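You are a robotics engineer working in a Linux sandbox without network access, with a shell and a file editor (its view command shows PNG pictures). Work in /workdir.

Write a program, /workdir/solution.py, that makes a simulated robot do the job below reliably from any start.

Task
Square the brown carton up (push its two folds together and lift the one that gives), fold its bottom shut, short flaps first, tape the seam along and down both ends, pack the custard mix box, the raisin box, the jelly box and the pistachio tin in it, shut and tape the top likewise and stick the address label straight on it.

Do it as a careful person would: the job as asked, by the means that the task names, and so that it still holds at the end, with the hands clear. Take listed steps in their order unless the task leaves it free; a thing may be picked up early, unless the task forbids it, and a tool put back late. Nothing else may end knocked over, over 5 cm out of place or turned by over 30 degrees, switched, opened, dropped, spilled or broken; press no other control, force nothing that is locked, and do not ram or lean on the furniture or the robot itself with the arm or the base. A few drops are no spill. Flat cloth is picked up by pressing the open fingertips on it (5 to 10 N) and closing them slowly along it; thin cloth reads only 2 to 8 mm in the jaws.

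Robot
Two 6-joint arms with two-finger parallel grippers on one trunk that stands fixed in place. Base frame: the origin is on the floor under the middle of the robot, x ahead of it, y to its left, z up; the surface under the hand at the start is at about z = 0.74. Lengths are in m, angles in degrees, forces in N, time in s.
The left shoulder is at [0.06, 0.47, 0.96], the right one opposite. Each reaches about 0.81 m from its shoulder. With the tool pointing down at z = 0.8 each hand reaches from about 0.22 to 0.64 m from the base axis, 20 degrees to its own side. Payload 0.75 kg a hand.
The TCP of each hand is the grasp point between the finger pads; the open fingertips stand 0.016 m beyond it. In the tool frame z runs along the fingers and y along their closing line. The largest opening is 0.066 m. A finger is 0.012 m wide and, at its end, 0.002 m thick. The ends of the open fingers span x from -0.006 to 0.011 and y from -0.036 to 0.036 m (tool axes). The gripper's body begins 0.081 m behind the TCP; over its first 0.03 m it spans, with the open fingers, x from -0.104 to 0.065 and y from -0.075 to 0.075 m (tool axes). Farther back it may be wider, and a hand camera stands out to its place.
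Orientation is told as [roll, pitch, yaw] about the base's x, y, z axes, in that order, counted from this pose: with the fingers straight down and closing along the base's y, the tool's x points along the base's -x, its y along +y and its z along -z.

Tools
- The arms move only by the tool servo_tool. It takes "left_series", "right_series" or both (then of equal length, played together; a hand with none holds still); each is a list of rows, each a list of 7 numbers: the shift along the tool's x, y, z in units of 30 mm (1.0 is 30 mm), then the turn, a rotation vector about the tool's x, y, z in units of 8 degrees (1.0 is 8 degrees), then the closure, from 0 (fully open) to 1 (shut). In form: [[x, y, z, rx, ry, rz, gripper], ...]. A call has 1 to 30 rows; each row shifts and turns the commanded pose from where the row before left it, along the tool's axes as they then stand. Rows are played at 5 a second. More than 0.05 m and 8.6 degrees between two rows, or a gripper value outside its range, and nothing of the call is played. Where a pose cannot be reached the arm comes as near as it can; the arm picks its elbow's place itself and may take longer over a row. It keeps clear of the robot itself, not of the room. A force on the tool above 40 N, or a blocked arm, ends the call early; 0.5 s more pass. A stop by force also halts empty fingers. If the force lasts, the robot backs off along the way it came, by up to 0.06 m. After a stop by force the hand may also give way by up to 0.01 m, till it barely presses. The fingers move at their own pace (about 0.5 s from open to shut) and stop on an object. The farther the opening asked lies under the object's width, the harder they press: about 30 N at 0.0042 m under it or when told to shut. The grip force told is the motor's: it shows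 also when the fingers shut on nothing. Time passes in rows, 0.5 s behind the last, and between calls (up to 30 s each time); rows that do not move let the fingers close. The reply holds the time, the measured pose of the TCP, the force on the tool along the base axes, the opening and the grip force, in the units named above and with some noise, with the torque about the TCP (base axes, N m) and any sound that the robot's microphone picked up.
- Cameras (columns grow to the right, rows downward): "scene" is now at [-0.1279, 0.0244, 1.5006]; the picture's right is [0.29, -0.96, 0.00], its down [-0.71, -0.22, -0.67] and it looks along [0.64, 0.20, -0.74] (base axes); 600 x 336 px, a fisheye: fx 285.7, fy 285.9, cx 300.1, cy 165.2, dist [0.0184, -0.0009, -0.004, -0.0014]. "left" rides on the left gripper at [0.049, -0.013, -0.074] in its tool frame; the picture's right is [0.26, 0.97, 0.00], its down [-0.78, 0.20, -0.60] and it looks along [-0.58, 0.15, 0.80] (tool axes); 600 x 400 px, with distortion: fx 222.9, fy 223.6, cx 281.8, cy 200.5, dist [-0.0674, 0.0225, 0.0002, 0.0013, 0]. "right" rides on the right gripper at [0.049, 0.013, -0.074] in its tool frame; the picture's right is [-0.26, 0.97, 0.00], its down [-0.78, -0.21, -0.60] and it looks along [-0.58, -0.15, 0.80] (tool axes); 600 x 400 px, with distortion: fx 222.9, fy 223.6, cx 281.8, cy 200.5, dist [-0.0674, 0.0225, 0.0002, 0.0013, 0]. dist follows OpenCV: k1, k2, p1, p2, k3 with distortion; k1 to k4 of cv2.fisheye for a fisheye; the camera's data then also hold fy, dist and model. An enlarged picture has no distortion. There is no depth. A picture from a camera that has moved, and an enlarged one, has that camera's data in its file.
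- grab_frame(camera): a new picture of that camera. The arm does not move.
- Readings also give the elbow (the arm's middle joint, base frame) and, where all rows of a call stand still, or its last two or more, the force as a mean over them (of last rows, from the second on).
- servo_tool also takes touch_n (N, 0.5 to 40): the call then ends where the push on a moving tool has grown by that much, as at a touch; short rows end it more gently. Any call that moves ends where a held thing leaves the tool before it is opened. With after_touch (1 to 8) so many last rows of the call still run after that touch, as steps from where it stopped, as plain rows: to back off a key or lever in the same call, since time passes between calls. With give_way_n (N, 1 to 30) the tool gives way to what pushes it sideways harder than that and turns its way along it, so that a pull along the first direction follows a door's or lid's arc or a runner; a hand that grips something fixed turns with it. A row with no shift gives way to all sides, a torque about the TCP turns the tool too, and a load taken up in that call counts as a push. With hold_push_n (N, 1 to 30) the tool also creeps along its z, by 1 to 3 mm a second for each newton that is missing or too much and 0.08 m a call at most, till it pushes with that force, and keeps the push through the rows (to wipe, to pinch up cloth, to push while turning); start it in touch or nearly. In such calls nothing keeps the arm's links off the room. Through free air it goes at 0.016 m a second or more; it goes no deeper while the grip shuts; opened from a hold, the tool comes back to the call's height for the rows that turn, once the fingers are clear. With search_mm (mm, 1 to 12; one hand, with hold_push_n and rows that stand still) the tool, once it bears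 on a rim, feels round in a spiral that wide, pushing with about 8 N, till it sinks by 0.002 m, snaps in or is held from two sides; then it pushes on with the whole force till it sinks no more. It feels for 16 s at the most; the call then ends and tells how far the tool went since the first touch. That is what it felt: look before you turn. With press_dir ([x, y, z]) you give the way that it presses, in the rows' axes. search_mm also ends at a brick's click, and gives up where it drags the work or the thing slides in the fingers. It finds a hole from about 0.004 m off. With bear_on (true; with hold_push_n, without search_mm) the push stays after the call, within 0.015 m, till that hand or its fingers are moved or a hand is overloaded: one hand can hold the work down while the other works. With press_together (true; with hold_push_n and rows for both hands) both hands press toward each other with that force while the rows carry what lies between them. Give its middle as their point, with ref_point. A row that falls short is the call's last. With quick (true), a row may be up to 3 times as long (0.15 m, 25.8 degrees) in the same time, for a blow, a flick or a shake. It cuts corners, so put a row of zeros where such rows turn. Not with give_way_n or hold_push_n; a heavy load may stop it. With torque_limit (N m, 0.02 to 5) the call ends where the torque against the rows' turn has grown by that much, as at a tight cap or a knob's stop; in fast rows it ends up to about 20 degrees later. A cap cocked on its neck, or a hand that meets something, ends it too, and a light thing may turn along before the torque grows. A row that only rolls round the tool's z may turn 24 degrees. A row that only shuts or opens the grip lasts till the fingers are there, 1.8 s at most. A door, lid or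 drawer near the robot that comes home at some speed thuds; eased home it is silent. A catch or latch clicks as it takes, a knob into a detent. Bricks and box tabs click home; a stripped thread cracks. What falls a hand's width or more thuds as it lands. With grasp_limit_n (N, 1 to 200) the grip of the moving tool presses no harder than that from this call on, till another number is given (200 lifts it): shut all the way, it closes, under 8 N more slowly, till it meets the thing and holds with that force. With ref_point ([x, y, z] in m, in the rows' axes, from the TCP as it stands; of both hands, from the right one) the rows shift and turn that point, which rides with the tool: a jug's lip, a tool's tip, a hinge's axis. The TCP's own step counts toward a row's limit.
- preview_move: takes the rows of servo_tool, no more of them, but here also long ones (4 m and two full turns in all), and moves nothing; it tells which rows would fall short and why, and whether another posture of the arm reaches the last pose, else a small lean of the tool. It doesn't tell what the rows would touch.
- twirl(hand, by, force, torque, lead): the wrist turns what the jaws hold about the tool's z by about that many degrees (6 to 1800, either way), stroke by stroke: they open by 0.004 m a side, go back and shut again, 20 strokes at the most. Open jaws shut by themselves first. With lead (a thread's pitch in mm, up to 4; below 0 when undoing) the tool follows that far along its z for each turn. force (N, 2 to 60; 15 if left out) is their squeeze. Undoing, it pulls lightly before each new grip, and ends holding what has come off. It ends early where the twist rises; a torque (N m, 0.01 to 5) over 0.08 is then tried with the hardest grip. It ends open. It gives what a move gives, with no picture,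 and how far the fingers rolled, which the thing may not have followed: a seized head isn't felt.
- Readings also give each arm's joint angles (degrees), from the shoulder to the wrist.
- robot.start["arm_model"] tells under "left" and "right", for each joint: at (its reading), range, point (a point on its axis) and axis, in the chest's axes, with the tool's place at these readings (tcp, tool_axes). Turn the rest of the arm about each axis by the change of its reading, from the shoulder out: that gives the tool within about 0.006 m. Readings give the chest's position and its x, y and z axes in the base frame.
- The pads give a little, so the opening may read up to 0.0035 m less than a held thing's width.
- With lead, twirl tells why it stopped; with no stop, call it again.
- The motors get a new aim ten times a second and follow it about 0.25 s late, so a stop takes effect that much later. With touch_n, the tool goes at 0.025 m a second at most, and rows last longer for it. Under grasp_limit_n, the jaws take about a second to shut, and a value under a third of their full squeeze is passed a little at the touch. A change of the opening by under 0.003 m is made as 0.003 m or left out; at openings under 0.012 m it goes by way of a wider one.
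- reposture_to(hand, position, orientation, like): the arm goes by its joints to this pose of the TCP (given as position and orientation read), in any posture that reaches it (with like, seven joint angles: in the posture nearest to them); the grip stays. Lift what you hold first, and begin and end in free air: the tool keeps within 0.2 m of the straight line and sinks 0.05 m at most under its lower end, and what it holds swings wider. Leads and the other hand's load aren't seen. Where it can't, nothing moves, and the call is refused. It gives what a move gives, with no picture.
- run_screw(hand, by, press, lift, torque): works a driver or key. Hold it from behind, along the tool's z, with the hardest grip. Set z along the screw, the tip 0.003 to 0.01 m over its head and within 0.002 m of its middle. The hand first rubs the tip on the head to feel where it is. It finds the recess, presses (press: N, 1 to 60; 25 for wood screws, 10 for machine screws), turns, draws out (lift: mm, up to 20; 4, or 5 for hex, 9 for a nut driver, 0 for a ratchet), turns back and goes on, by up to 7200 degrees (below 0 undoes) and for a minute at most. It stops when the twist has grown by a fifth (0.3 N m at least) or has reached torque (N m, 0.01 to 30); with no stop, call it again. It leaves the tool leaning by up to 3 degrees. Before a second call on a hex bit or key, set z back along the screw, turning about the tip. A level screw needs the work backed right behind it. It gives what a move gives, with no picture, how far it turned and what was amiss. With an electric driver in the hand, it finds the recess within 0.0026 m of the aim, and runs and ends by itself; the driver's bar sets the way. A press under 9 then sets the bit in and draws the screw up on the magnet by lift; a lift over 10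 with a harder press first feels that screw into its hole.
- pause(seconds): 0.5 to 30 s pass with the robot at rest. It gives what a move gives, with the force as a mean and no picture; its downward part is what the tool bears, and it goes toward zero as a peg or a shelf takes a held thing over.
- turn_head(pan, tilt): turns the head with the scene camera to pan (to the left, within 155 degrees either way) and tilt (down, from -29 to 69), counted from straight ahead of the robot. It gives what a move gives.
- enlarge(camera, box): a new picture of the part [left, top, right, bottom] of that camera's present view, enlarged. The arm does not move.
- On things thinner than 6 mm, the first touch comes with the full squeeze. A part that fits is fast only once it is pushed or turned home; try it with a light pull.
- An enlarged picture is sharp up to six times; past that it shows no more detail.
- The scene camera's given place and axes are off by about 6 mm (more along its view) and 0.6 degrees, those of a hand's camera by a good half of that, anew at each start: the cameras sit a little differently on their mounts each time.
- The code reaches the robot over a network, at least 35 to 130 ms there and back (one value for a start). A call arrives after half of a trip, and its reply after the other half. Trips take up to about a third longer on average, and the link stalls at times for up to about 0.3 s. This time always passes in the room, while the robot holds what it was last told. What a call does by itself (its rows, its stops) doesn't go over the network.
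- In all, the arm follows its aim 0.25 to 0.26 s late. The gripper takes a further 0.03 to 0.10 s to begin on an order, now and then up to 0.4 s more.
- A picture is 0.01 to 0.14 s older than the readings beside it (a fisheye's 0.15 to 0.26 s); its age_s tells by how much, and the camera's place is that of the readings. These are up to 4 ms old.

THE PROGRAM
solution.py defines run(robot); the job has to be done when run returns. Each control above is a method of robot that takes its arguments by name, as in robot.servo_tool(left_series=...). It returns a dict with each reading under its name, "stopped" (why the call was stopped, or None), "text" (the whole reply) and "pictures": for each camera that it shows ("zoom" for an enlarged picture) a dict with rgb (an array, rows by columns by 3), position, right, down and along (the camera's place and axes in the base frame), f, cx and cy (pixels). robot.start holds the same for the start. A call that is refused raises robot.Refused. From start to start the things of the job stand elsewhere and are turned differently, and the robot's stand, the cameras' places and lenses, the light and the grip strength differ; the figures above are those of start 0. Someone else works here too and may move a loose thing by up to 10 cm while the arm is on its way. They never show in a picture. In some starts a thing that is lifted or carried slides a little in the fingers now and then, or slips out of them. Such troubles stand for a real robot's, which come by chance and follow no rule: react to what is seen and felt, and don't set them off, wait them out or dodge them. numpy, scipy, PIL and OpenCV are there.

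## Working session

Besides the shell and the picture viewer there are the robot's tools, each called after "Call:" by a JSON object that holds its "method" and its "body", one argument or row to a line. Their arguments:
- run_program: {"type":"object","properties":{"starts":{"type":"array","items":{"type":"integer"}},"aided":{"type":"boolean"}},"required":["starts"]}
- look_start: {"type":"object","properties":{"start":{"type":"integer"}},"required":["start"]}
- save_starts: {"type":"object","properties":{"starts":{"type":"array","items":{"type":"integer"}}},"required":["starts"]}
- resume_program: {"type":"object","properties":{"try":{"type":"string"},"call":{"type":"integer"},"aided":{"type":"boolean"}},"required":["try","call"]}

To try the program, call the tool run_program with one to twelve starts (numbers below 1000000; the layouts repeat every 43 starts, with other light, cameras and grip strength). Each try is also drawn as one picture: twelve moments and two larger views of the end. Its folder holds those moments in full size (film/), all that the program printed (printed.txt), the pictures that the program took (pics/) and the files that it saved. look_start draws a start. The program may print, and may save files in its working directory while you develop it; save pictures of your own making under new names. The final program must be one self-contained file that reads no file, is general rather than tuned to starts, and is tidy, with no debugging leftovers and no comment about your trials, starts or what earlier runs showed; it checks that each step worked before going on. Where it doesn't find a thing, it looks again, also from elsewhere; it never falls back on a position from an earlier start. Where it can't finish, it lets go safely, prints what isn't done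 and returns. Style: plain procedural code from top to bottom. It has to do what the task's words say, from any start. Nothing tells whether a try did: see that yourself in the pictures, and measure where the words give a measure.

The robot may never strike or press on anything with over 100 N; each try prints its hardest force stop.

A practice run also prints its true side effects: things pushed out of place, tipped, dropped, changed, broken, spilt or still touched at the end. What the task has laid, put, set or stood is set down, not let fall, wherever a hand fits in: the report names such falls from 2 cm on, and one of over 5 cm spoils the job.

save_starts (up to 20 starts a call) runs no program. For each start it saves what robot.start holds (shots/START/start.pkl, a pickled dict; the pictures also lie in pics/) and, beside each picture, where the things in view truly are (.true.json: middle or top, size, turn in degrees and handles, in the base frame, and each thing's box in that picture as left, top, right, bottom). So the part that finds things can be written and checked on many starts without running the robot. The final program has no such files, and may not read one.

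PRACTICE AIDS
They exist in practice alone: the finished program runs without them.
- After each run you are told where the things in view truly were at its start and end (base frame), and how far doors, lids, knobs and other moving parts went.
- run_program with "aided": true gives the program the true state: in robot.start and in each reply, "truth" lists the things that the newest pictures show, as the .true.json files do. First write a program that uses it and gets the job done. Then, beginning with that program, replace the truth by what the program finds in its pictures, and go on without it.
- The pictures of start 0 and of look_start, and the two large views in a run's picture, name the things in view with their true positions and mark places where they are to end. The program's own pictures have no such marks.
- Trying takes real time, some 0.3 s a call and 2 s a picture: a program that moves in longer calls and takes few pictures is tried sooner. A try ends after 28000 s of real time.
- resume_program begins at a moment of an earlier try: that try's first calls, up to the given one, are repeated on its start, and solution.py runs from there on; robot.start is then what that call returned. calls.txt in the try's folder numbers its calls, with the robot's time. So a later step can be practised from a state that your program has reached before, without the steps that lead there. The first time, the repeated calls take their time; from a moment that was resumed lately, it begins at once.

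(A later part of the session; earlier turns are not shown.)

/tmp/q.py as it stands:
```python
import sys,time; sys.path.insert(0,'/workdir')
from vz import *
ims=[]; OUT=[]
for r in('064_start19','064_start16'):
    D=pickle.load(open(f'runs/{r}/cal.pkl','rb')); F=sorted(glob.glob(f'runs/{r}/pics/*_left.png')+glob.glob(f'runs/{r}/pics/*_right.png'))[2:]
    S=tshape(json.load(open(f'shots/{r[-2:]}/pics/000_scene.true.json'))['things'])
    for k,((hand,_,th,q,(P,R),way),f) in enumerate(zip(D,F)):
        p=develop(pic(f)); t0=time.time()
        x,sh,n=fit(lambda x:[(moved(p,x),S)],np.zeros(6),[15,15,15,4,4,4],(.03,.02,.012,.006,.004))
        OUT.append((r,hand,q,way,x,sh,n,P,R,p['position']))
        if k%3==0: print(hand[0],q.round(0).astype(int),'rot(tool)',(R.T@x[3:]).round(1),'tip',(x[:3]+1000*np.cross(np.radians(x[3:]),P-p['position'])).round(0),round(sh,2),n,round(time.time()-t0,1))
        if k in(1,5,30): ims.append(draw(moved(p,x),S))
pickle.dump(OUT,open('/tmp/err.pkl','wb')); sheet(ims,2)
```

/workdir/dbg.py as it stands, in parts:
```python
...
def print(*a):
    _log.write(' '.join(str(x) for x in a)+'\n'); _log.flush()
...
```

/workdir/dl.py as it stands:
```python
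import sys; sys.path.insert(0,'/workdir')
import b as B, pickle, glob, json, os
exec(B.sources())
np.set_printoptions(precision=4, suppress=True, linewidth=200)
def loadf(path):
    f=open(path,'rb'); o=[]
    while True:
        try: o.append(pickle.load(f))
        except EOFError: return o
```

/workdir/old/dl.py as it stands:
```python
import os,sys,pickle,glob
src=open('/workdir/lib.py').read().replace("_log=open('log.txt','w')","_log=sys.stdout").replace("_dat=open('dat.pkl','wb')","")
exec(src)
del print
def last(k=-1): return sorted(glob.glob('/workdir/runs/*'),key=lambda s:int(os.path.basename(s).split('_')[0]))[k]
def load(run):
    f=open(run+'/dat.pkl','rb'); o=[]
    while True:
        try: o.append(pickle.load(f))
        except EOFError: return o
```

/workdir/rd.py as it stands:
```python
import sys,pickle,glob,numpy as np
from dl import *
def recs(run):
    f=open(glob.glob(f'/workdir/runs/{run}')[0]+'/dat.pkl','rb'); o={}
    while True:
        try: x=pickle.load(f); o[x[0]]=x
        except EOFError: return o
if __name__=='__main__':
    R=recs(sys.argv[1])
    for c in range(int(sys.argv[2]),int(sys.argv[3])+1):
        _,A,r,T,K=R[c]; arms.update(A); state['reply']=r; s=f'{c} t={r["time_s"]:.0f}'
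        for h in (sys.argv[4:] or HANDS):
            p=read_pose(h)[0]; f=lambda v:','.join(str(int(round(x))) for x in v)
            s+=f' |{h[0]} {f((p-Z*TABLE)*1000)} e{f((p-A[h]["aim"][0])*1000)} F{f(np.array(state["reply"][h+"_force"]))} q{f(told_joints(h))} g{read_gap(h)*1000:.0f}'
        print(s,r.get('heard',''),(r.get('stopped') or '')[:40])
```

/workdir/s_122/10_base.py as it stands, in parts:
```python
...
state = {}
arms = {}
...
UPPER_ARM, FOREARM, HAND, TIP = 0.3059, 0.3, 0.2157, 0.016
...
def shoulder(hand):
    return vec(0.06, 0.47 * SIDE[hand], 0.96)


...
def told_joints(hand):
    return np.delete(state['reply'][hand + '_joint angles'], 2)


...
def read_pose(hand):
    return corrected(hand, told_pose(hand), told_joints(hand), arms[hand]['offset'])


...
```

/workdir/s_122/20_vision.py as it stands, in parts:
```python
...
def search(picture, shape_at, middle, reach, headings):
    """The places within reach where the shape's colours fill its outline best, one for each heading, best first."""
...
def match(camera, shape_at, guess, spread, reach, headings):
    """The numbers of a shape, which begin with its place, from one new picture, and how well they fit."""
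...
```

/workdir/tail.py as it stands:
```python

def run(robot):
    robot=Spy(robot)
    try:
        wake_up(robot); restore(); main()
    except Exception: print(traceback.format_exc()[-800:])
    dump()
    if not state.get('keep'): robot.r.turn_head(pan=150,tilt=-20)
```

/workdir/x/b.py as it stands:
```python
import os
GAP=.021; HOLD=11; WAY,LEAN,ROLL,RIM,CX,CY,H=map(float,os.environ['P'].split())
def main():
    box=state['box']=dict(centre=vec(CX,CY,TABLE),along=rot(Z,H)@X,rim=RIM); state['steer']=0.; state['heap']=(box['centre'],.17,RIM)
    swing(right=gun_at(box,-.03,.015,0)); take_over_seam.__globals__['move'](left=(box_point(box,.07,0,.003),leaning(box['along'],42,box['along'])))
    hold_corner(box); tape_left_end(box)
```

View /workdir/runs/123_start33/film.png

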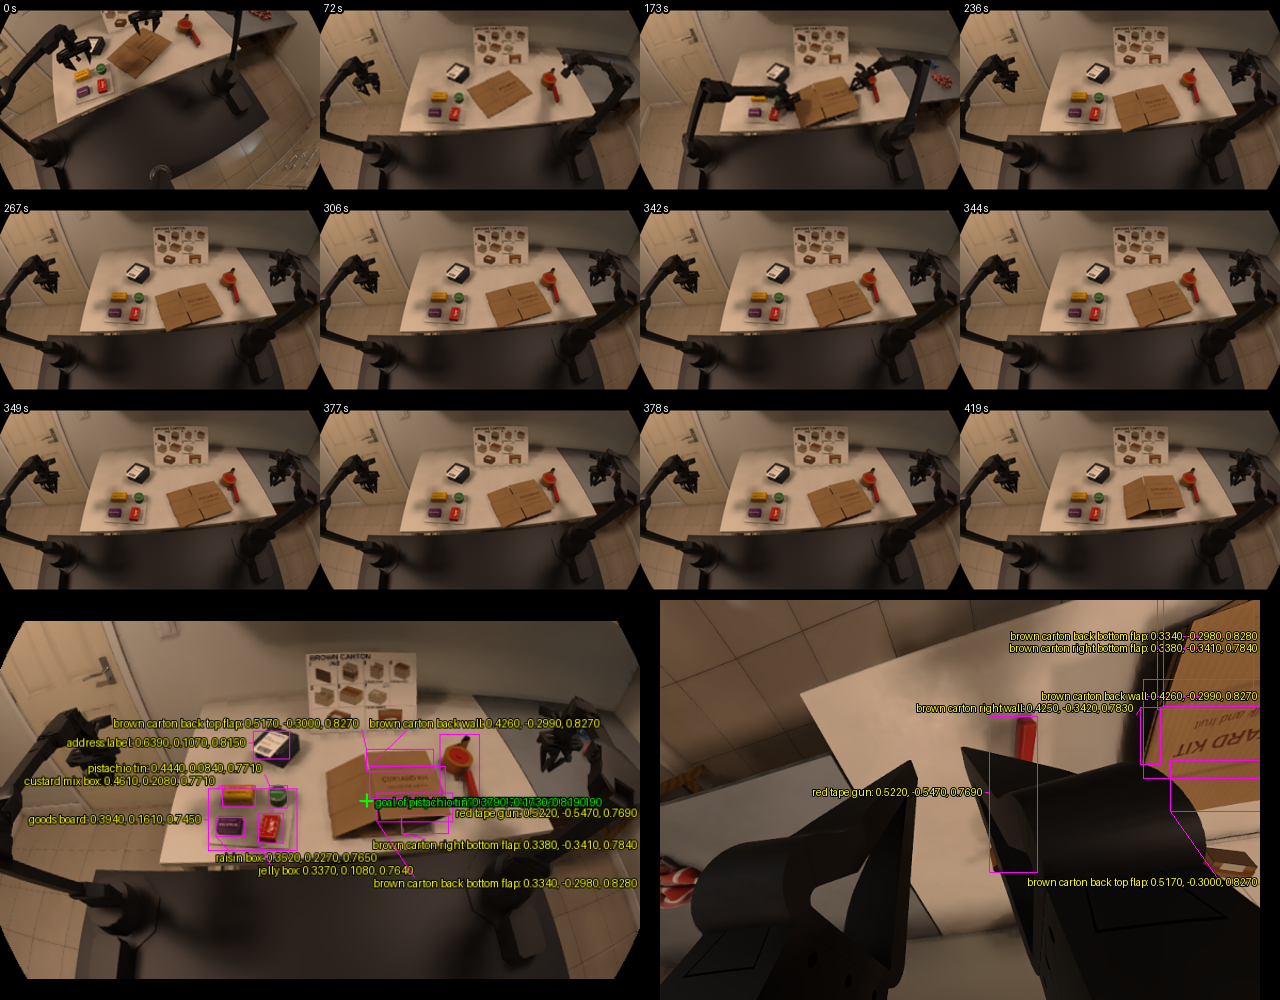

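View /workdir/runs/123_start34/film.png

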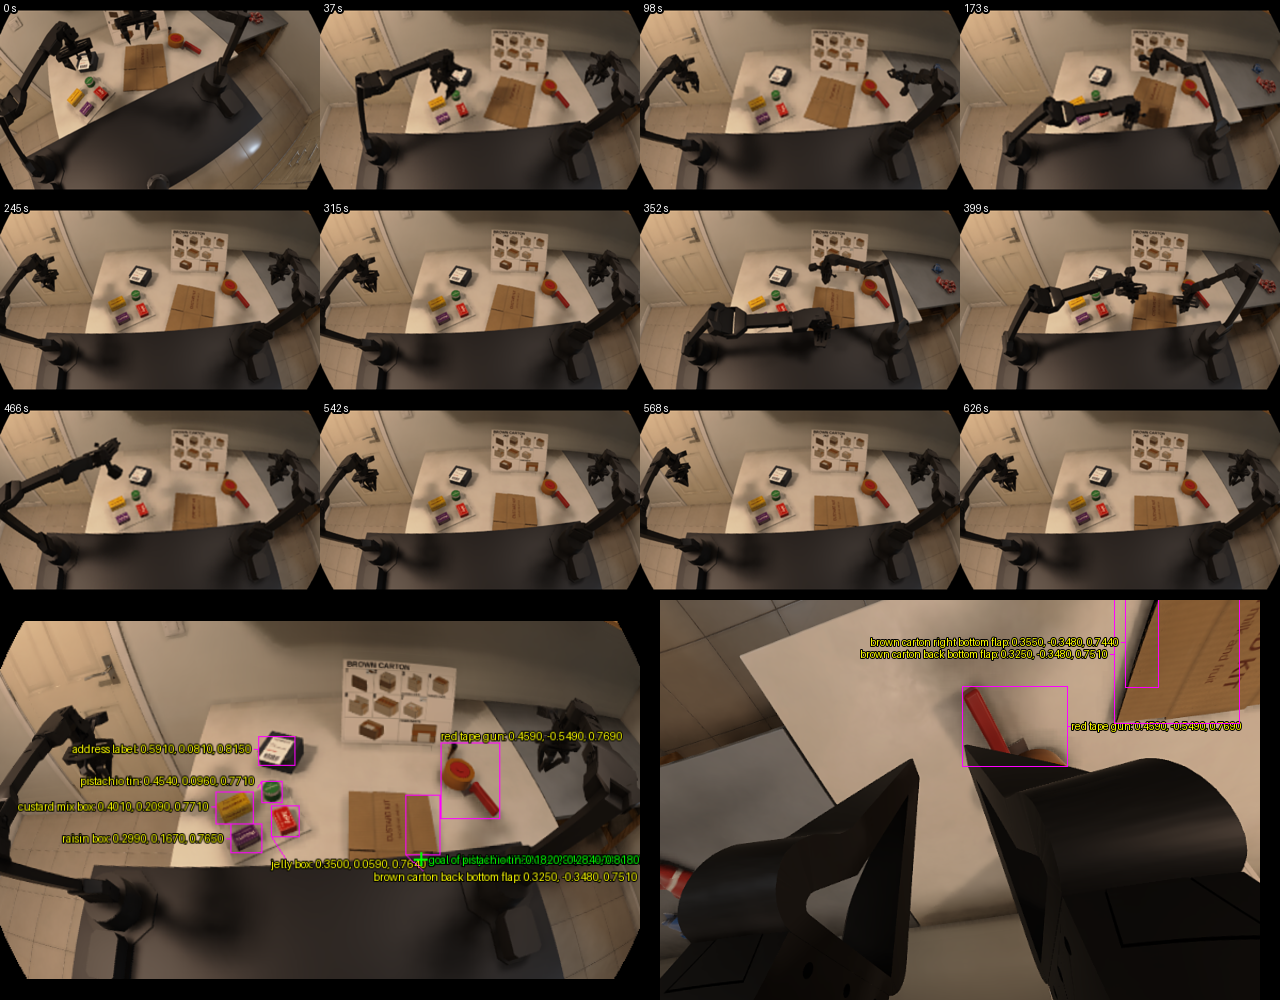

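View /workdir/runs/123_start39/film.png

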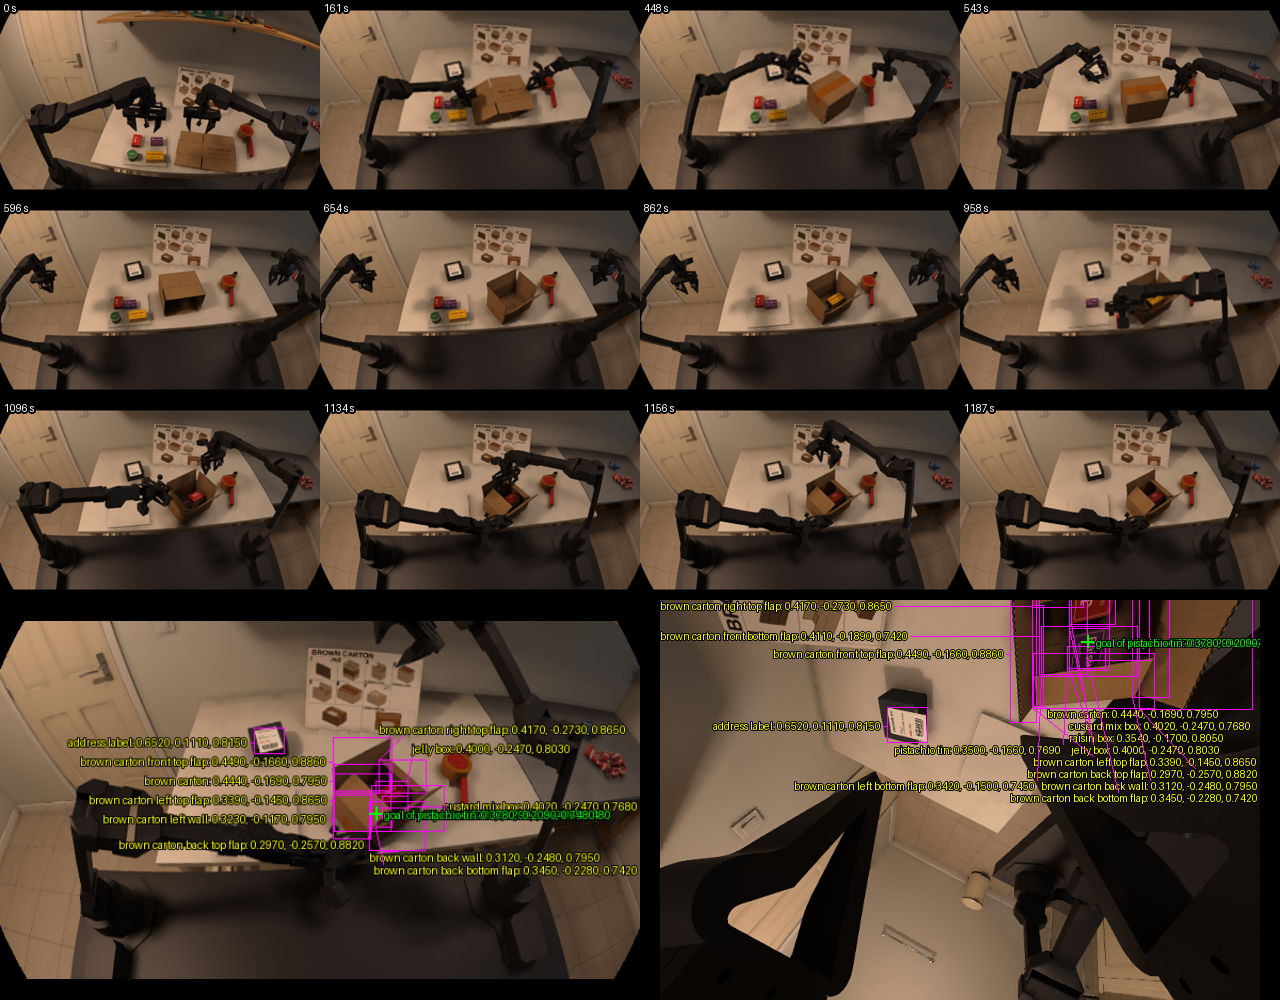

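```bash
cd /workdir && ./b.py k,a && cat x/q.py && cat mb.py | head -30
```

```text
def main(): stages(11)
#!/usr/bin/env python3
"""mb.py EXPERIMENT RUN:CALL ...: one build for several resume points"""
import sys,pickle,os,b
src=b.sources()+open('dbg.py').read()
for f in sys.argv[1].split(','): src+=open('x/'+f+'.py').read()
S=[]
for a in sys.argv[2:]:
    run,call=a.split(':'); call=int(call); d=[x for x in b.load(run) if x[0]<=call][-1]; base=b.offset(run)+call
    S.append((list(d[2]['right_joint angles'])+list(d[2]['left_joint angles'])+[d[2]['time_s']/10],pickle.dumps((d[1],d[4],d[3])).hex()))
    print('resume',os.path.basename(b.rundir(run)),base)
src+=f'\nSAVEDS={S!r}\n'
src+=open('tail.py').read().replace("wake_up(robot); restore()","s=robot.start; key=vec(*s['right_joint angles'],*s['left_joint angles'],s['time_s']/10); globals()['SAVED']=min(SAVEDS,key=lambda e:np.abs(e[0]-key).sum())[1]; wake_up(robot); restore()")
compile(src,'s','exec'); open('solution.py','w').write(src)
```

Call:
{"method": "run_program", "body": {
  "starts": [33,34,39],
  "aided": true
}}

```text
start 33: the program ran to its end; ended at 500 s after 357 calls; force stops 1, the hardest at 40 N; side effects: none; picture: runs/124_start33/film.png
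truly, at the start (base frame, m): brown carton middle [0.466, -0.112, 0.742], turned -63.0 degrees; custard mix box middle [0.461, 0.208, 0.771], turned 86.0 degrees; brown carton inside top [0.424, -0.133, 0.818], turned -63.0 degrees; raisin box middle [0.352, 0.227, 0.765], turned 86.0 degrees; jelly box middle [0.337, 0.108, 0.764], turned 170.0 degrees; pistachio tin middle [0.444, 0.084, 0.771], turned 83.0 degrees; address label middle [0.639, 0.107, 0.815], turned -124.0 degrees; brown carton front bottom flap middle [0.385, -0.154, 0.742], turned to 0.0 degrees (shut 90.0, open 0.0); brown carton left bottom flap middle [0.375, -0.125, 0.748], turned to 0.0 degrees (shut 90.0, open 0.0); brown carton back bottom flap middle [0.453, -0.287, 0.751], turned to 0.0 degrees (shut 90.0, open 0.0); goods board middle [0.394, 0.161, 0.745], turned 83.0 degrees; brown carton left wall middle [0.453, -0.085, 0.748], turned to 2.0 degrees (shut 90.0, open 0.0); brown carton back wall middle [0.535, -0.245, 0.751], turned to 178.0 degrees (shut 90.0, open 0.0); brown carton left top flap middle [0.531, -0.045, 0.748], turned to 0.0 degrees (shut 90.0, open 0.0); brown carton front top flap middle [0.548, -0.07, 0.742], turned to 0.0 degrees (shut 90.0, open 0.0); brown carton back top flap middle [0.616, -0.204, 0.751], turned to 0.0 degrees (shut 90.0, open 0.0)
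truly, at the end (base frame, m): brown carton middle [0.385, -0.15, 0.742], turned -78.0 degrees; custard mix box middle [0.461, 0.208, 0.771], turned 86.0 degrees; brown carton inside top [0.339, -0.16, 0.819], turned -78.0 degrees; raisin box middle [0.352, 0.227, 0.765], turned 86.0 degrees; jelly box middle [0.337, 0.108, 0.764], turned 170.0 degrees; pistachio tin middle [0.444, 0.084, 0.771], turned 83.0 degrees; address label middle [0.639, 0.107, 0.815], turned -124.0 degrees; red tape gun middle [0.522, -0.547, 0.769], turned -9.0 degrees; brown carton right bottom flap middle [0.336, -0.344, 0.745], turned to 0.3 degrees (shut 90.0, open 0.0); brown carton back bottom flap middle [0.326, -0.316, 0.751], turned to -0.0 degrees (shut 90.0, open 0.0); brown carton right wall middle [0.422, -0.327, 0.744], turned to 2.0 degrees (shut 90.0, open 0.0); goods board middle [0.394, 0.161, 0.745], turned 83.0 degrees; brown carton back wall middle [0.415, -0.297, 0.751], turned to 178.0 degrees (shut 90.0, open 0.0)
truly, parts that move: brown carton front bottom flap turns from 90 (shut) to 0 (open) degrees: 0 at the start, -0.1 to 0.1 on the way, -0 at the end; brown carton left bottom flap turns from 90 (shut) to 0 (open) degrees: 0 at the start, 0 to 0.5 on the way, 0.4 at the end; brown carton back bottom flap turns from 90 (shut) to 0 (open) degrees: 0 at the start, 0 to 0.4 on the way, -0 at the end; brown carton left wall turns from 90 (shut) to 0 (open) degrees: 2 at the start, 2 to 2 on the way, 2 at the end; brown carton back wall turns from 90 (shut) to 0 (open) degrees: 178 at the start, 178 to 178 on the way, 178 at the end; brown carton left top flap turns from 90 (shut) to 0 (open) degrees: 0 at the start, 0 to 0.4 on the way, 0.4 at the end; brown carton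 front top flap turns from 90 (shut) to 0 (open) degrees: 0 at the start, -0.1 to 0.1 on the way, 0 at the end; brown carton back top flap turns from 90 (shut) to 0 (open) degrees: 0 at the start, 0 to 0.4 on the way, 0.1 at the end

start 34: the program ran to its end; ended at 1277 s after 734 calls; force stops 0; side effects: none; picture: runs/124_start34/film.png
truly, at the start (base frame, m): custard mix box middle [0.401, 0.209, 0.771], turned 118.0 degrees; brown carton inside top [0.327, -0.263, 0.818], turned -25.0 degrees; raisin box middle [0.299, 0.167, 0.765], turned 118.0 degrees; jelly box middle [0.35, 0.059, 0.764], turned -158.0 degrees; pistachio tin middle [0.454, 0.096, 0.771], turned 115.0 degrees; address label middle [0.591, 0.081, 0.815], turned -114.0 degrees; goods board middle [0.37, 0.134, 0.745], turned 115.0 degrees; brown carton left wall middle [0.32, -0.208, 0.748], turned to 2.0 degrees (shut 90.0, open 0.0); brown carton left top flap middle [0.357, -0.129, 0.748], turned to 0.0 degrees (shut 90.0, open 0.0); brown carton left bottom flap middle [0.283, -0.287, 0.748], turned to 0.0 degrees (shut 90.0, open 0.0); brown carton front top flap middle [0.386, -0.138, 0.742], turned to 0.0 degrees (shut 90.0, open 0.0); brown carton front bottom flap middle [0.309, -0.303, 0.742], turned to 0.0 degrees (shut 90.0, open 0.0); label feeder middle [0.614, 0.07, 0.777], turned -114.0 degrees; brown carton back wall middle [0.483, -0.284, 0.751], turned to 178.0 degrees (shut 90.0, open 0.0); brown carton back top flap middle [0.522, -0.201, 0.751], turned to 0.0 degrees (shut 90.0, open 0.0); brown carton back bottom flap middle [0.445, -0.367, 0.751], turned to 0.0 degrees (shut 90.0, open 0.0)
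truly, at the end (base frame, m): brown carton middle [0.438, -0.173, 0.795], turned -60.0 degrees; raisin box middle [0.348, -0.174, 0.805], turned 120.0 degrees; address label middle [0.346, -0.229, 0.85], turned -150.0 degrees; red tape gun middle [0.465, -0.541, 0.769], turned 18.0 degrees; brown carton right wall middle [0.424, -0.304, 0.795], turned to 90.0 degrees (shut 90.0, open 0.0); brown carton right top flap middle [0.405, -0.27, 0.844], turned to 89.9 degrees (shut 90.0, open 0.0); brown carton back top flap middle [0.337, -0.23, 0.848], turned to 90.2 degrees (shut 90.0, open 0.0); brown carton back wall middle [0.304, -0.249, 0.795], turned to 90.0 degrees (shut 90.0, open 0.0)
truly, parts that move: brown carton left wall turns from 90 (shut) to 0 (open) degrees: 2 at the start, 2 to 134.4 on the way, 90 at the end; brown carton left top flap turns from 90 (shut) to 0 (open) degrees: 0 at the start, -11.6 to 103.4 on the way, 89.9 at the end; brown carton left bottom flap turns from 90 (shut) to 0 (open) degrees: 0 at the start, 0 to 105.5 on the way, 89.7 at the end; brown carton front top flap turns from 90 (shut) to 0 (open) degrees: 0 at the start, -25.5 to 90.3 on the way, 90.1 at the end; brown carton front bottom flap turns from 90 (shut) to 0 (open) degrees: 0 at the start, -2.8 to 90.3 on the way, 90 at the end; brown carton back wall turns from 90 (shut) to 0 (open) degrees: 178 at the start, 45.6 to 178 on the way, 90 at the end; brown carton back top flap turns from 90 (shut) to 0 (open) degrees: 0 at the start, -50.3 to 90.3 on the way, 90.2 at the end; brown carton back bottom flap turns from 90 (shut) to 0 (open) degrees: 0 at the start, -10.5 to 90.3 on the way, 90 at the end

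start 39: the program ran to its end; ended at 1396 s after 855 calls; force stops 0; side effects: none; picture: runs/124_start39/film.png
truly, at the start (base frame, m): brown carton middle [0.408, -0.151, 0.742], turned -98.0 degrees; custard mix box middle [0.321, 0.077, 0.771], turned -84.0 degrees; brown carton inside top [0.361, -0.144, 0.818], turned -98.0 degrees; raisin box middle [0.431, 0.078, 0.765], turned -84.0 degrees; jelly box middle [0.425, 0.197, 0.764], turned 0.0 degrees; pistachio tin middle [0.314, 0.201, 0.771], turned -87.0 degrees; address label middle [0.652, 0.111, 0.815], turned -76.0 degrees; brown carton left bottom flap middle [0.326, -0.109, 0.748], turned to 0.0 degrees (shut 90.0, open 0.0); brown carton front bottom flap middle [0.318, -0.138, 0.742], turned to 0.0 degrees (shut 90.0, open 0.0); brown carton left wall middle [0.413, -0.122, 0.748], turned to 2.0 degrees (shut 90.0, open 0.0); brown carton left top flap middle [0.499, -0.134, 0.748], turned to 0.0 degrees (shut 90.0, open 0.0); brown carton back bottom flap middle [0.296, -0.286, 0.751], turned to 0.0 degrees (shut 90.0, open 0.0); brown carton front top flap middle [0.498, -0.165, 0.742], turned to 0.0 degrees (shut 90.0, open 0.0); brown carton back wall middle [0.386, -0.3, 0.751], turned to 178.0 degrees (shut 90.0, open 0.0); goods board middle [0.378, 0.135, 0.745], turned -87.0 degrees; brown carton back top flap middle [0.476, -0.313, 0.751], turned to 0.0 degrees (shut 90.0, open 0.0)
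truly, at the end (base frame, m): brown carton middle [0.439, -0.188, 0.795], turned -60.0 degrees; raisin box middle [0.348, -0.186, 0.805], turned 122.0 degrees; address label middle [0.347, -0.243, 0.85], turned -150.0 degrees; red tape gun middle [0.496, -0.524, 0.769], turned -22.0 degrees; brown carton right top flap middle [0.406, -0.286, 0.844], turned to 89.9 degrees (shut 90.0, open 0.0); brown carton right wall middle [0.425, -0.319, 0.795], turned to 89.6 degrees (shut 90.0, open 0.0); brown carton back top flap middle [0.339, -0.246, 0.848], turned to 90.2 degrees (shut 90.0, open 0.0); brown carton back wall middle [0.306, -0.264, 0.795], turned to 90.4 degrees (shut 90.0, open 0.0); goods board middle [0.375, 0.148, 0.745], turned -87.0 degrees
truly, parts that move: brown carton left bottom flap turns from 90 (shut) to 0 (open) degrees: 0 at the start, 0 to 105.7 on the way, 89.7 at the end; brown carton front bottom flap turns from 90 (shut) to 0 (open) degrees: 0 at the start, -3 to 90.3 on the way, 90 at the end; brown carton left wall turns from 90 (shut) to 0 (open) degrees: 2 at the start, 2 to 135 on the way, 89.6 at the end; brown carton left top flap turns from 90 (shut) to 0 (open) degrees: 0 at the start, -6.3 to 105.5 on the way, 89.9 at the end; brown carton back bottom flap turns from 90 (shut) to 0 (open) degrees: 0 at the start, -11.1 to 90.3 on the way, 90 at the end; brown carton front top flap turns from 90 (shut) to 0 (open) degrees: 0 at the start, -45.5 to 90.3 on the way, 90.2 at the end; brown carton back wall turns from 90 (shut) to 0 (open) degrees: 178 at the start, 45 to 178 on the way, 90.4 at the end; brown carton back top flap turns from 90 (shut) to 0 (open) degrees: 0 at the start, -50.5 to 90.3 on the way, 90.2 at the end
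```

```bash
cd /workdir && grep -v 'seen\|  lies' runs/124_start33/log.txt | cut -c1-250 | head -40; grep -n 'seen' runs/124_start33/log.txt | sed -n '7,60p' | cut -d: -f2 | cut -c1-70 | tr '\n' ';'; echo; grep -v 'seen\|  lies' runs/124_start34/log.txt | cut -c1-200 | head -14;  grep 'SHORT\|TROUBLE' runs/124_start39/log.txt | cut -c1-220
```

```text
== 0 find the things [0] t=0.0
edge 0.254
CAL 0.8192038893953205 {'left': array([-0.7765, -0.1976,  0.4037,  0.0562,  1.2152,  1.5931]), 'right': array([-0.9804, -0.7752,  0.2276,  3.8378, -0.2191, -0.0083])} {'left': array([-0.0038,  0.003 , -0.0031, -0.3982,  0.0704,  0.1463]), 'right': ar
== 1 make room [54] t=116.7
== 2 square the carton up [54] t=116.7
ink [0.0257 0.0067]
flat [  0.5016  -0.1738 117.6237] 0.013087660527658418 goal [  0.39  -0.19 101.  ] 0.017135300045048374
[66] carry 0.0 [0.532, -0.244, 0.751] -63.0 |l 417,-10,3 e-1,2,1 F-11,17,7 |r 586,-337,6 e0,-2,1 F11,-5,-3
[67] carry 0.5 [0.47, -0.259, 0.751] -72.0 |l 392,-9,3 e6,1,1 F5,-4,0 |r 508,-359,6 e2,-5,1 F8,-5,-3
[68] carry 1.0 [0.408, -0.264, 0.753] -83.0 |l 374,-4,3 e18,7,1 F6,3,0 |r 427,-369,8 e2,-1,3 F6,-6,-4
ink [0.0278 0.0069]
flat [ 0.3967 -0.1853 98.7934] 0.013344349367975683 goal [  0.39  -0.19 101.  ] 0.017135300045048374
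[81] sq 0 3 w=2.0 span=352/352 |l 371,-2,3 e2,3,2 F-6,14,12 |r 423,-351,15 e0,3,0 F4,-3,-3
[82] sq 0 20 w=2.0 span=350/352 |l 372,-4,3 e3,1,2 F-11,33,16 |r 423,-350,18 e0,4,3 F7,-22,-3
[83] sq 9 20 w=2.0 span=344/352 |l 373,-6,3 e4,0,2 F-10,30,16 |r 418,-344,43 e-4,7,4 F3,-16,-1
[84] sq 20 17 w=2.0 span=342/349 |l 373,-6,3 e4,0,2 F-9,27,16 |r 417,-338,68 e-4,6,3 F5,-14,0
[85] sq 30 12 w=2.0 span=337/344 |l 373,-6,3 e4,0,2 F-7,22,12 |r 417,-327,93 e-3,7,3 F1,-8,0
STOP 86 stopped in row 6 (right hand): the held thing left the tool; the commanded pose is now the measured one
TROUBLE [86] square the carton up: a move was stopped in row 6 (right hand): the held thing left the tool; the commanded pose is now the measured one play:244<move:279<squeeze:1077<square_up:1123<open_carton:2056
ink [0.0273 0.0068]
flat [ 0.4016 -0.2194 99.7225] -0.012193756311011387 goal [  0.39  -0.19 101.  ] 0.017135300045048374
STOP 123 stopped in row 3 (left hand): the force on the tool passed its limit at 40 N (the readings are from after the 
TROUBLE [123] square the carton up: a move was stopped in row 3 (left hand): the force on the tool passed its limit at 40 N (the readings are from after the stop); the commanded pose is now the measured one play:244<move:279<carry_flat:1013<lay_ready
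ink [0.0273 0.0069]
flat [  0.4063  -0.221  100.12  ] -0.005764886337902175 goal [  0.39  -0.19 101.  ] 0.017135300045048374
[160] carry 0.0 [0.416, -0.293, 0.751] -81.0 |l 375,-36,3 e1,5,1 F-9,20,14 |r 437,-398,5 e-1,2,0 F1,-8,5
[161] carry 1.0 [0.405, -0.271, 0.751] -80.0 |l 361,-14,3 e6,-3,1 F6,-3,2 |r 427,-376,6 e2,-7,1 F5,-8,-2
ink [0.0276 0.0069]
flat [  0.3908  -0.188  100.9173] 0.018508128873525764 goal [  0.39  -0.19 101.  ] 0.017135300045048374
[174] sq 0 3 w=2.0 span=351/352 |l 358,-6,3 e2,3,2 F-8,14,10 |r 421,-352,13 e-2,3,-2 F3,-2,-2
[175] sq 0 20 w=2.0 span=349/352 |l 360,-8,3 e3,1,2 F-6,24,13 |r 420,-351,13 e-3,4,-2 F7,-20,-4
[176] sq 9 20 w=2.0 span=344/352 |l 360,-9,3 e4,0,2 F-6,21,12 |r 417,-346,39 e-6,7,0 F6,-20,-1
[177] sq 20 17 w=2.0 span=342/349 |l 360,-9,3 e4,0,2 F-6,22,11 |r 416,-341,65 e-6,5,-1 F5,-15,0
[178] sq 30 12 w=2.0 span=337/344 |l 360,-10,3 e4,0,2 F-6,16,1 |r 417,-330,91 e-2,6,1 F4,-9,1
STOP 179 stopped in row 6 (right hand): the held thing left the tool; the commanded pose is now the measured one
TROUBLE [179] square the carton up: a move was stopped in row 6 (right hand): the held thing left the tool; the commanded pose is now the measured one play:244<move:279<squeeze:1077<square_up:1123<open_carton:2056
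ink [0.0275 0.0069]
flat [  0.3987  -0.2205 101.9045] -0.0037001687390596505 goal [  0.39  -0.19 101.  ] 0.017135300045048374
[215] carry 0.0 [0.41, -0.29, 0.751] -79.0 |l 360,-35,3 e-1,7,1 F-6,16,22 |r 433,-395,4 e-4,3,-1 F-1,-6,4
[216] carry 1.0 [0.404, -0.273, 0.751] -79.0 |l 354,-17,3 e-2,-6,1 F4,-3,2 |r 425,-378,5 e1,-10,0 F6,-8,-2
[56] seen 7 scene 502,-174 [117.6] 0.75 221;[73] seen 8 scene 397,-185 [98.8] 0.73 188;[99] seen 9 scene 402,-219 [99.8  1.8] 0.75 198;[101] seen 10 scene 402,-217 [99.7  1.9] 0.77 204;[103] seen 11 scene 363,-212 [91.  22.6] 0.15 36;[105] seen 12 scene 369,-223 [101.5  64. ] 0.38 83;[107] seen 13 scene 340,-229 [101.5  64.1] 0.43 84;[109] seen 14 scene 377,-259 [131.4  98. ] 0.15 28;[111] seen 15 scene 402,-220 [99.8  1.8] 0.74 196;[113] seen 16 scene 402,-219 [99.7] 0.74 194;[136] seen 17 scene 407,-221 [100.2   1.8] 0.74 201;[138] seen 18 scene 406,-220 [100.1   1.9] 0.73 196;[140] seen 19 scene 362,-213 [90.4 24.9] 0.14 34;[142] seen 20 scene 354,-229 [101.8  64.6] 0.41 83;[144] seen 21 scene 361,-228 [101.9  64.6] 0.39 81;[146] seen 22 scene 400,-257 [138.   98.8] 0.14 28;[148] seen 23 scene 407,-221 [100.2   1.8] 0.74 199;[150] seen 24 scene 407,-221 [100.1] 0.73 196;[166] seen 25 scene 391,-188 [100.9] 0.71 173;[192] seen 26 scene 399,-221 [102.    1.7] 0.73 185;[194] seen 27 scene 398,-217 [101.9   1.9] 0.70 181;[196] seen 28 scene 398,-217 [102.    1.9] 0.71 180;[198] seen 29 scene 365,-226 [103.7  65.9] 0.38 80;[200] seen 30 scene 342,-232 [103.9  66.1] 0.39 75;[202] seen 31 scene 372,-261 [133.1  99. ] 0.15 27;[204] seen 32 scene 399,-221 [101.9   1.8] 0.73 186;[206] seen 33 scene 399,-220 [101.9] 0.73 182;[221] seen 34 scene 389,-190 [101.8] 0.71 169;[247] seen 35 scene 400,-216 [102.2   1.8] 0.73 186;[249] seen 36 scene 400,-216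 [102.2   1.9] 0.72 185;[251] seen 37 scene 375,-211 [95.7 14.3] 0.24 59;[253] seen 38 scene 374,-219 [103.9  65.6] 0.35 78;[255] seen 39 scene 361,-222 [104.   65.8] 0.36 75;[257] seen 40 scene 381,-254 [134.5  98.3] 0.13 24;[259] seen 41 scene 400,-216 [102.2   1.8] 0.72 184;[261] seen 42 scene 399,-216 [102.2] 0.73 183;[275] seen 43 scene 388,-187 [101.6] 0.77 183;[302] seen 44 scene 394,-244 [100.9   1.9] 0.72 179;[304] seen 45 scene 393,-241 [100.9   2. ] 0.71 175;[306] seen 46 scene 393,-241 [100.9   2. ] 0.71 177;[308] seen 47 scene 365,-248 [102.5  67.2] 0.36 77;[310] seen 48 scene 333,-255 [102.6  67.5] 0.42 80;[312] seen 49 scene 369,-278 [134.3  97.6] 0.08 14;[314] seen 50 scene 394,-244 [100.9   1.8] 0.72 180;[316] seen 51 scene 394,-244 [100.8] 0.72 177;[332] seen 52 scene 391,-189 [101.5] 0.71 172;
== 0 find the things [0] t=0.0
edge 0.23600000000000002
CAL 0.8133447390932421 {'left': array([ 0.2209,  0.0874,  0.3369, -2.2837, -0.1059, -1.8898]), 'right': array([-2.3982, -0.2311, -0.0942,  7.2152,  0.545 ,  0.1633])} {'left': array([-0.0017,  0.0011,
== 1 make room [53] t=109.8
== 2 square the carton up [53] t=109.8
ink [0.0288 0.0085]
flat [  0.4131  -0.2463 154.9059] 0.024140694447830846 goal [ 0.36 -0.23 81.  ] 0.017148517271388164
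[65] carry 0.0 [0.476, -0.284, 0.753] -23.0 |l 271,-123,6 e2,1,4 F-10,13,3 |r 597,-275,9 e-2,3,4 F15,0,-3
[66] carry 0.2 [0.452, -0.297, 0.753] -37.0 |l 290,-91,5 e-5,-3,3 F-1,-8,-1 |r 572,-317,8 e-3,5,3 F9,-3,-2
[67] carry 0.4 [0.428, -0.307, 0.754] -52.0 |l 327,-63,7 e0,-1,5 F-9,14,0 |r 536,-358,10 e-2,2,5 F10,-5,-4
[68] carry 0.6 [0.4, -0.311, 0.754] -67.0 |l 365,-48,5 e1,0,3 F2,2,-2 |r 491,-387,10 e-1,2,5 F7,-6,-3
[69] carry 0.8 [0.372, -0.31, 0.754] -82.0 |l 404,-47,6 e2,0,4 F-7,16,1 |r 439,-407,11 e0,2,6 F4,-6,-4
[70] carry 1.0 [0.344, -0.306, 0.755] -98.0 |l 438,-59,7 e1,-1,5 F-3,13,2 |r 382,-416,11 e1,1,6 F4,-6,-4
ink [0.0359 0.0088]
TROUBLE [88] square the carton up: a move was stopped in row 3 (right hand): the arm was blocked; the commanded pose is now the measured one play:244<move:279<squeeze:1077<lift_fold:1092<square_up:1119
TROUBLE [319] shut and tape the bottom: a move was stopped in row 21 (right hand): the held thing left the tool; the commanded pose is now the measured one play:244<swing:319<put_gun_back:1622<shut_and_tape:2091<attempt:
```

```bash
cd /workdir && cat > sqstat.py <<'EOF'
import sys,re,glob
for d in sorted(sum((glob.glob(f'runs/{a}_*') for a in sys.argv[1:]),[])):
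    try: L=open(d+'/log.txt').read().split('\n')
    except OSError: continue
    s=''; fl=''
    for l in L:
        m=re.match(r'flat \[\s*(\S+)\s+(\S+)\s+(\S+?)\s*\]',l)
        if m: fl=f'({float(m[1])*1000:.0f},{float(m[2])*1000:.0f},{float(m[3]):.0f})'
        m=re.match(r'\[(\d+)\] sq (\d+) (\d+) w=(\S+) span=(\d+)/(\d+)(.*)',l)
        if not m: continue
        r=re.search(r'\|r \S+,(\d+) e\S+ F(\S+)',m[7]); lz=re.search(r'\|l \S+,(\d+) e',m[7])
        if m[2]=='0' and m[3]=='3': s+=f'\n   {fl} '
        elif m[2]=='0': s+=f'z{lz[1] if lz else "?"}/{r[1] if r else "?"} F{m[3]}:{r[2] if r else ""} {m[5]} '
        elif int(m[2])<=30 and int(m[3])>6: s+=f'| {m[2]}:w{float(m[4]):.0f} {m[5]} z{r[1] if r else "?"} '
    print(d.split('/')[1],s.replace('\n','',1))
EOF
python3 sqstat.py 122 124 | cut -c1-150; grep -n 'def squeeze' -A9 s/30_carton.py
```

```text
122_start100    (392,-108,81) z?/16 F20:-5,-22,1 352 | 9:w2 353 z39 | 20:w2 355 z66 | 30:w33 345 z92 
122_start101    (369,-239,86) z3/18 F20:0,-23,-3 352 | 9:w12 352 z43 | 20:w22 349 z69 | 30:w32 344 z93 
122_start112    (394,-125,91) z1/16 F20:-2,-22,2 352 | 9:w12 351 z42 | 20:w23 348 z71 | 30:w33 343 z94 
122_start87    (404,-192,93) z3/14 F20:2,-22,1 351 | 9:w2 352 z41 | 20:w2 353 z67 | 30:w2 354 z92 
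   (404,-192,93) z3/17 F22:1,-24,3 351 | 9:w13 350 z45 | 20:w23 346 z70 | 30:w34 341 z94 
122_start88    (364,-254,100) z1/17 F20:5,-23,-1 350 | 9:w11 349 z42 | 20:w23 346 z71 | 30:w33 341 z95 
122_start91    (394,-189,93) z2/14 F20:3,-21,0 350 | 9:w2 345 z41 | 20:w2 345 z67 | 30:w2 340 z91 
   (397,-199,93) z2/13 F20:2,-21,0 350 | 9:w2 345 z41 | 20:w2 344 z68 | 30:w2 337 z94 
   (396,-227,93) z2/16 F20:3,-23,-3 350 | 9:w2 352 z40 | 20:w2 353 z67 | 30:w2 355 z92 
   (396,-227,93) z2/19 F22:2,-25,-2 350 | 9:w12 350 z44 | 20:w23 347 z72 | 30:w33 342 z95 
122_start93    (365,-201,92) z1/16 F20:1,-23,2 351 | 9:w12 351 z43 | 20:w23 347 z69 | 30:w34 342 z94 
122_start95    (401,-247,89) z2/17 F20:3,-21,-3 352 | 9:w12 351 z41 | 20:w24 348 z69 | 30:w34 341 z93 
122_start96    (391,-173,81) z2/22 F20:-2,0,0 282 
   (393,-172,81) z2/17 F20:-7,-18,1 351 | 9:w12 350 z43 | 20:w23 346 z70 | 30:w34 340 z94 
122_start97    (379,-218,93) z1/19 F20:2,-23,-3 352 | 9:w12 352 z43 | 20:w23 349 z70 | 30:w34 343 z96 
122_start98    (393,-147,93) z0/17 F20:-1,-21,2 353 | 9:w11 352 z41 | 20:w23 348 z69 | 30:w34 342 z96 
122_start99    (374,-141,81) z?/17 F20:-7,-23,3 350 | 9:w12 349 z43 | 20:w23 346 z70 | 30:w34 341 z94 
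124_start33    (397,-185,99) z3/18 F20:7,-22,-3 350 | 9:w2 344 z43 | 20:w2 342 z68 | 30:w2 337 z93 
   (391,-188,101) z3/13 F20:7,-20,-4 349 | 9:w2 344 z39 | 20:w2 342 z65 | 30:w2 337 z91 
   (388,-190,102) z3/14 F20:7,-22,-3 348 | 9:w2 344 z39 | 20:w2 342 z66 | 30:w2 337 z91 
   (388,-187,102) z3/14 F20:6,-22,-3 349 | 9:w2 344 z39 | 20:w2 342 z66 | 30:w2 337 z91 
   (391,-188,101) z3/16 F20:6,-21,-3 349 | 9:w2 344 z40 | 20:w2 342 z69 | 30:w2 335 z93 
124_start34    (351,-225,84) z1/16 F20:-1,-22,-1 350 | 9:w13 349 z44 | 20:w23 346 z70 | 30:w34 340 z95 
124_start39    (412,-171,97) z2/15 F20:5,-23,4 351 | 9:w2 352 z40 | 20:w2 353 z67 | 30:w2 355 z91 
   (412,-171,97) z2/17 F22:4,-25,1 351 
   (411,-170,97) z2/14 F20:4,-22,1 351 | 9:w2 353 z39 | 20:w2 354 z66 | 30:w2 355 z91 
   (411,-170,97) z2/17 F22:5,-24,3 351 | 9:w12 351 z42 | 20:w23 347 z70 | 30:w33 342 z94 
165:def squeeze(place, angle, force, *details, **more):
166-    """Pushes the folds together, and gives how far apart the hands are then."""
167-    move(**at_folds(place, angle, force, *details, **more), speed=0.008 if angle else 0.004, free=False)
168-    span = np.linalg.norm(read_pose('left')[0] - read_pose('right')[0])
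169-    LAST.clear(); brief(f'sq {angle} {force} w={wall()} span={span*1000:.0f}/{np.linalg.norm(arms["left"]["aim"][0] - arms["right"]["aim"][0])*1000:.0f}')
170-    if angle < 50 and force > 5 and span < np.linalg.norm(arms['left']['aim'][0] - arms['right']['aim'][0]) - 0.014:
171-        raise RuntimeError('a fingertip has slipped off its fold')
172-    return span
173-
174-
```

```bash
cd /workdir && sed -n '1013p' runs/124_start33/solution.py; python3 rd.py 124_start33 115 124 left; python3 rd.py 124_start33 153 162 left; python3 rd.py 124_start34 82 89 right; sed -n '1092p' runs/124_start34/solution.py; awk '$1>=74 && $1<=135' runs/123_start33/calls.txt | awk '{printf "%s:%s ", $1, substr($4,1,3)}'; echo; grep -v 'servo_tool$\|grab_frame$\|enlarge$' runs/123_start33/calls.txt | cut -c1-140 | head -20
```

```text
            move(**hands(share, force=6), speed=0.008, turn=3, free=False)
115 t=200 |l 327,501,256 e-3,1,-4 F-4,0,-2 q-6,-16,116,0,79,-8 g23  
116 t=213 |l 361,-34,112 e-7,-5,-10 F-4,9,-1 q60,52,43,-1,79,68 g0  
117 t=214 |l 369,-25,27 e0,3,0 F-4,7,2 q59,60,45,0,72,67 g0  
118 t=215 |l 369,-27,27 e1,1,0 F-3,7,2 q59,60,45,0,72,66 g0  
119 t=216 |l 370,-27,27 e1,1,0 F-4,6,2 q59,60,45,0,72,66 g0  
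120 t=216 |l 370,-27,27 e1,1,0 F-4,6,2 q59,60,45,0,72,66 g0  
121 t=216 |l 370,-27,27 e1,1,0 F-4,6,2 q59,60,45,0,72,66 g0  
122 t=218 |l 367,-26,3 e-1,3,1 F0,1,12 q59,62,46,0,69,66 g0  
123 t=219 |l 369,-31,3 e0,0,0 F2,-4,1 q59,62,46,0,68,66 g0  stopped in row 3 (left hand): the force 
124 t=220 |l 371,-29,3 e1,2,0 F0,1,1 q59,62,46,0,68,66 g0  
153 t=249 |l 363,-35,111 e-9,-5,-11 F-5,8,-1 q60,52,45,-1,77,68 g0  
154 t=251 |l 371,-26,25 e-1,4,-2 F-4,6,1 q59,59,47,0,70,67 g0  
155 t=252 |l 373,-28,26 e1,2,-1 F-2,6,2 q59,59,46,0,70,67 g0  
156 t=253 |l 373,-31,27 e1,-1,0 F-3,5,1 q59,60,44,0,71,66 g0  
157 t=253 |l 373,-31,27 e1,-1,0 F-3,5,1 q59,60,44,0,71,66 g0  
158 t=253 |l 373,-31,27 e1,-1,0 F-3,5,1 q59,60,44,0,71,66 g0  
159 t=255 |l 372,-30,3 e0,0,1 F-7,9,7 q59,62,44,0,69,66 g0  
160 t=256 |l 375,-36,3 e1,5,1 F-9,20,14 q59,63,44,0,68,66 g0  
161 t=258 |l 361,-14,3 e6,-3,1 F6,-3,2 q59,58,54,0,65,68 g0  
162 t=259 |l 353,-3,3 e0,-3,1 F3,-8,2 q59,55,60,0,63,68 g0  
82 t=172 |r 331,-404,16 e0,2,1 F-3,1,3 q-10,22,139,54,41,-61 g20  
83 t=174 |r 331,-391,15 e-1,3,0 F1,-2,2 q-8,22,140,56,40,-61 g20  
84 t=174 |r 330,-390,16 e-2,5,1 F-1,-22,-1 q-8,22,140,56,40,-61 g23  
85 t=176 |r 332,-387,44 e-1,5,6 F1,-18,-2 q-7,16,140,51,43,-55 g22  
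86 t=178 |r 329,-379,70 e-4,6,4 F0,-15,1 q-6,10,140,47,46,-47 g21  
87 t=179 |r 334,-369,95 e-1,6,5 F-2,-10,1 q-6,8,140,49,51,-47 g21  
88 t=181 |r 335,-360,124 e-1,2,4 F0,-5,0 q-7,4,139,50,57,-45 g20  
89 t=183 |r 332,-379,138 e-1,1,2 F0,-5,0 q-13,3,138,48,63,-47 g20  
        squeeze(place, 9, force, level=level)
74:ser 75:ser 76:gra 77:enl 78:ser 79:ser 80:ser 81:ser 82:ser 83:ser 84:ser 85:ser 86:ser 87:ser 88:ser 89:ser 90:ser 91:ser 92:ser 93:ser 94:ser 95:ser 96:ser 97:ser 98:ser 99:ser 100:ser 101:ser 102:ser 103:rep 104:rep 105:gra 106:enl 107:gra 108:enl 109:gra 110:enl 111:gra 112:enl 113:gra 114:enl 115:gra 116:enl 117:gra 118:enl 119:gra 120:enl 121:gra 122:enl 123:ser 124:ser 125:ser 126:ser 127:gra 128:enl 129:ser 130:ser 131:ser 132:ser 133:ser 134:ser 135:gra 
2 5.3 s turn_head
103 206.1 s reposture_to
104 206.9 s reposture_to
156 264.2 s reposture_to
157 265.0 s reposture_to
192 304.2 s reposture_to
193 305.0 s reposture_to
229 341.1 s reposture_to
230 341.9 s reposture_to
264 375.4 s reposture_to
265 376.2 s reposture_to
301 417.4 s reposture_to
302 418.1 s reposture_to
```

```bash
cd /workdir && cat > lf.py <<'EOF'
import sys,re,glob
from rd import *
rows=[]
for d in sorted(sum((glob.glob(f'runs/{a}_*') for a in sys.argv[1:]),[])):
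    try: L=open(d+'/log.txt').read().split('\n')
    except OSError: continue
    cs=[(int(m[1]),int(m[2])) for l in L if (m:=re.match(r'\[(\d+)\] sq 0 (2\d) ',l))]
    if not cs: continue
    R=recs(d.split('/')[1]); c,f=cs[0]
    if c not in R: continue
    _,A,r,T,K=R[c]; arms.update(A); state['reply']=r; q=told_joints('left'); p,ax=read_pose('left')
    rows.append((np.linalg.norm(p-ax[:,2]*HAND-shoulder('left')),d.split('/')[1],q[2],np.linalg.norm(r['left_force']),np.linalg.norm(r['right_force']),p))
for x in sorted(rows,key=lambda x:x[0]): print(f'{x[0]:.3f} q{x[2]:.0f} L{x[3]:.0f} R{x[4]:.0f} ({x[5][0]*1000:.0f},{x[5][1]*1000:.0f})',end=' | ')
EOF
ls -d runs/1[01]*_* | cut -d/ -f2 | cut -d_ -f1 | uniq -c | tr '\n' ' '; python3 lf.py 122 124 121 112 111 110 109 108
```

```text
      1 100      12 101       1 102       1 103       1 104       1 105       1 106       1 107       1 108      12 109      12 110       1 111       1 112      12 113      12 114       1 115       1 116       1 117       1 118       1 119 0.436 q99 L23 R22 (357,59) | 0.438 q99 L32 R21 (362,62) | 0.468 q91 L24 R21 (390,75) | 0.468 q90 L24 R22 (391,59) | 0.478 q87 L26 R23 (394,64) | 0.478 q87 L29 R21 (387,37) | 0.478 q87 L26 R21 (386,37) | 0.479 q86 L26 R21 (389,38) | 0.480 q87 L22 R24 (408,74) | 0.480 q86 L31 R25 (399,64) | 0.487 q84 L25 R22 (410,58) | 0.489 q84 L26 R22 (403,55) | 0.490 q83 L25 R22 (402,54) | 0.490 q83 L29 R23 (404,56) | 0.492 q84 L22 R22 (421,74) | 0.492 q83 L21 R21 (413,64) | 0.497 q81 L38 R23 (372,-4) | 0.497 q81 L23 R24 (399,41) | 0.498 q80 L30 R24 (393,12) | 0.501 q79 L24 R22 (358,-17) | 0.505 q78 L34 R23 (362,-16) | 0.506 q77 L26 R22 (383,-4) | 0.507 q77 L25 R22 (383,-5) | 0.510 q76 L24 R21 (387,-5) | 0.518 q74 L30 R21 (397,-7) | 0.520 q73 L28 R23 (396,-8) | 0.520 q73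 L28 R26 (399,-7) | 0.520 q73 L32 R22 (401,-7) | 0.524 q72 L26 R23 (375,-33) | 0.525 q71 L26 R24 (373,-35) | 0.526 q71 L32 R22 (376,-33) | 0.527 q70 L26 R23 (350,-56) | 0.529 q69 L29 R22 (326,-76) | 0.531 q68 L30 R24 (329,-75) | 0.532 q68 L28 R22 (328,-76) | 0.532 q68 L28 R23 (331,-74) | 0.534 q68 L6 R2 (378,-26) | 0.534 q68 L36 R25 (377,-42) | 0.538 q66 L23 R20 (429,13) | 0.539 q65 L28 R24 (345,-73) | 0.540 q64 L27 R22 (373,-43) | 0.549 q61 L25 R20 (394,-36) | 0.551 q60 L25 R22 (400,-33) | 0.555 q58 L28 R24 (386,-55) | 0.557 q58 L26 R23 (387,-56) | 0.572 q50 L31 R23 (413,-61) | 0.573 q50 L32 R22 (407,-63) | 
```

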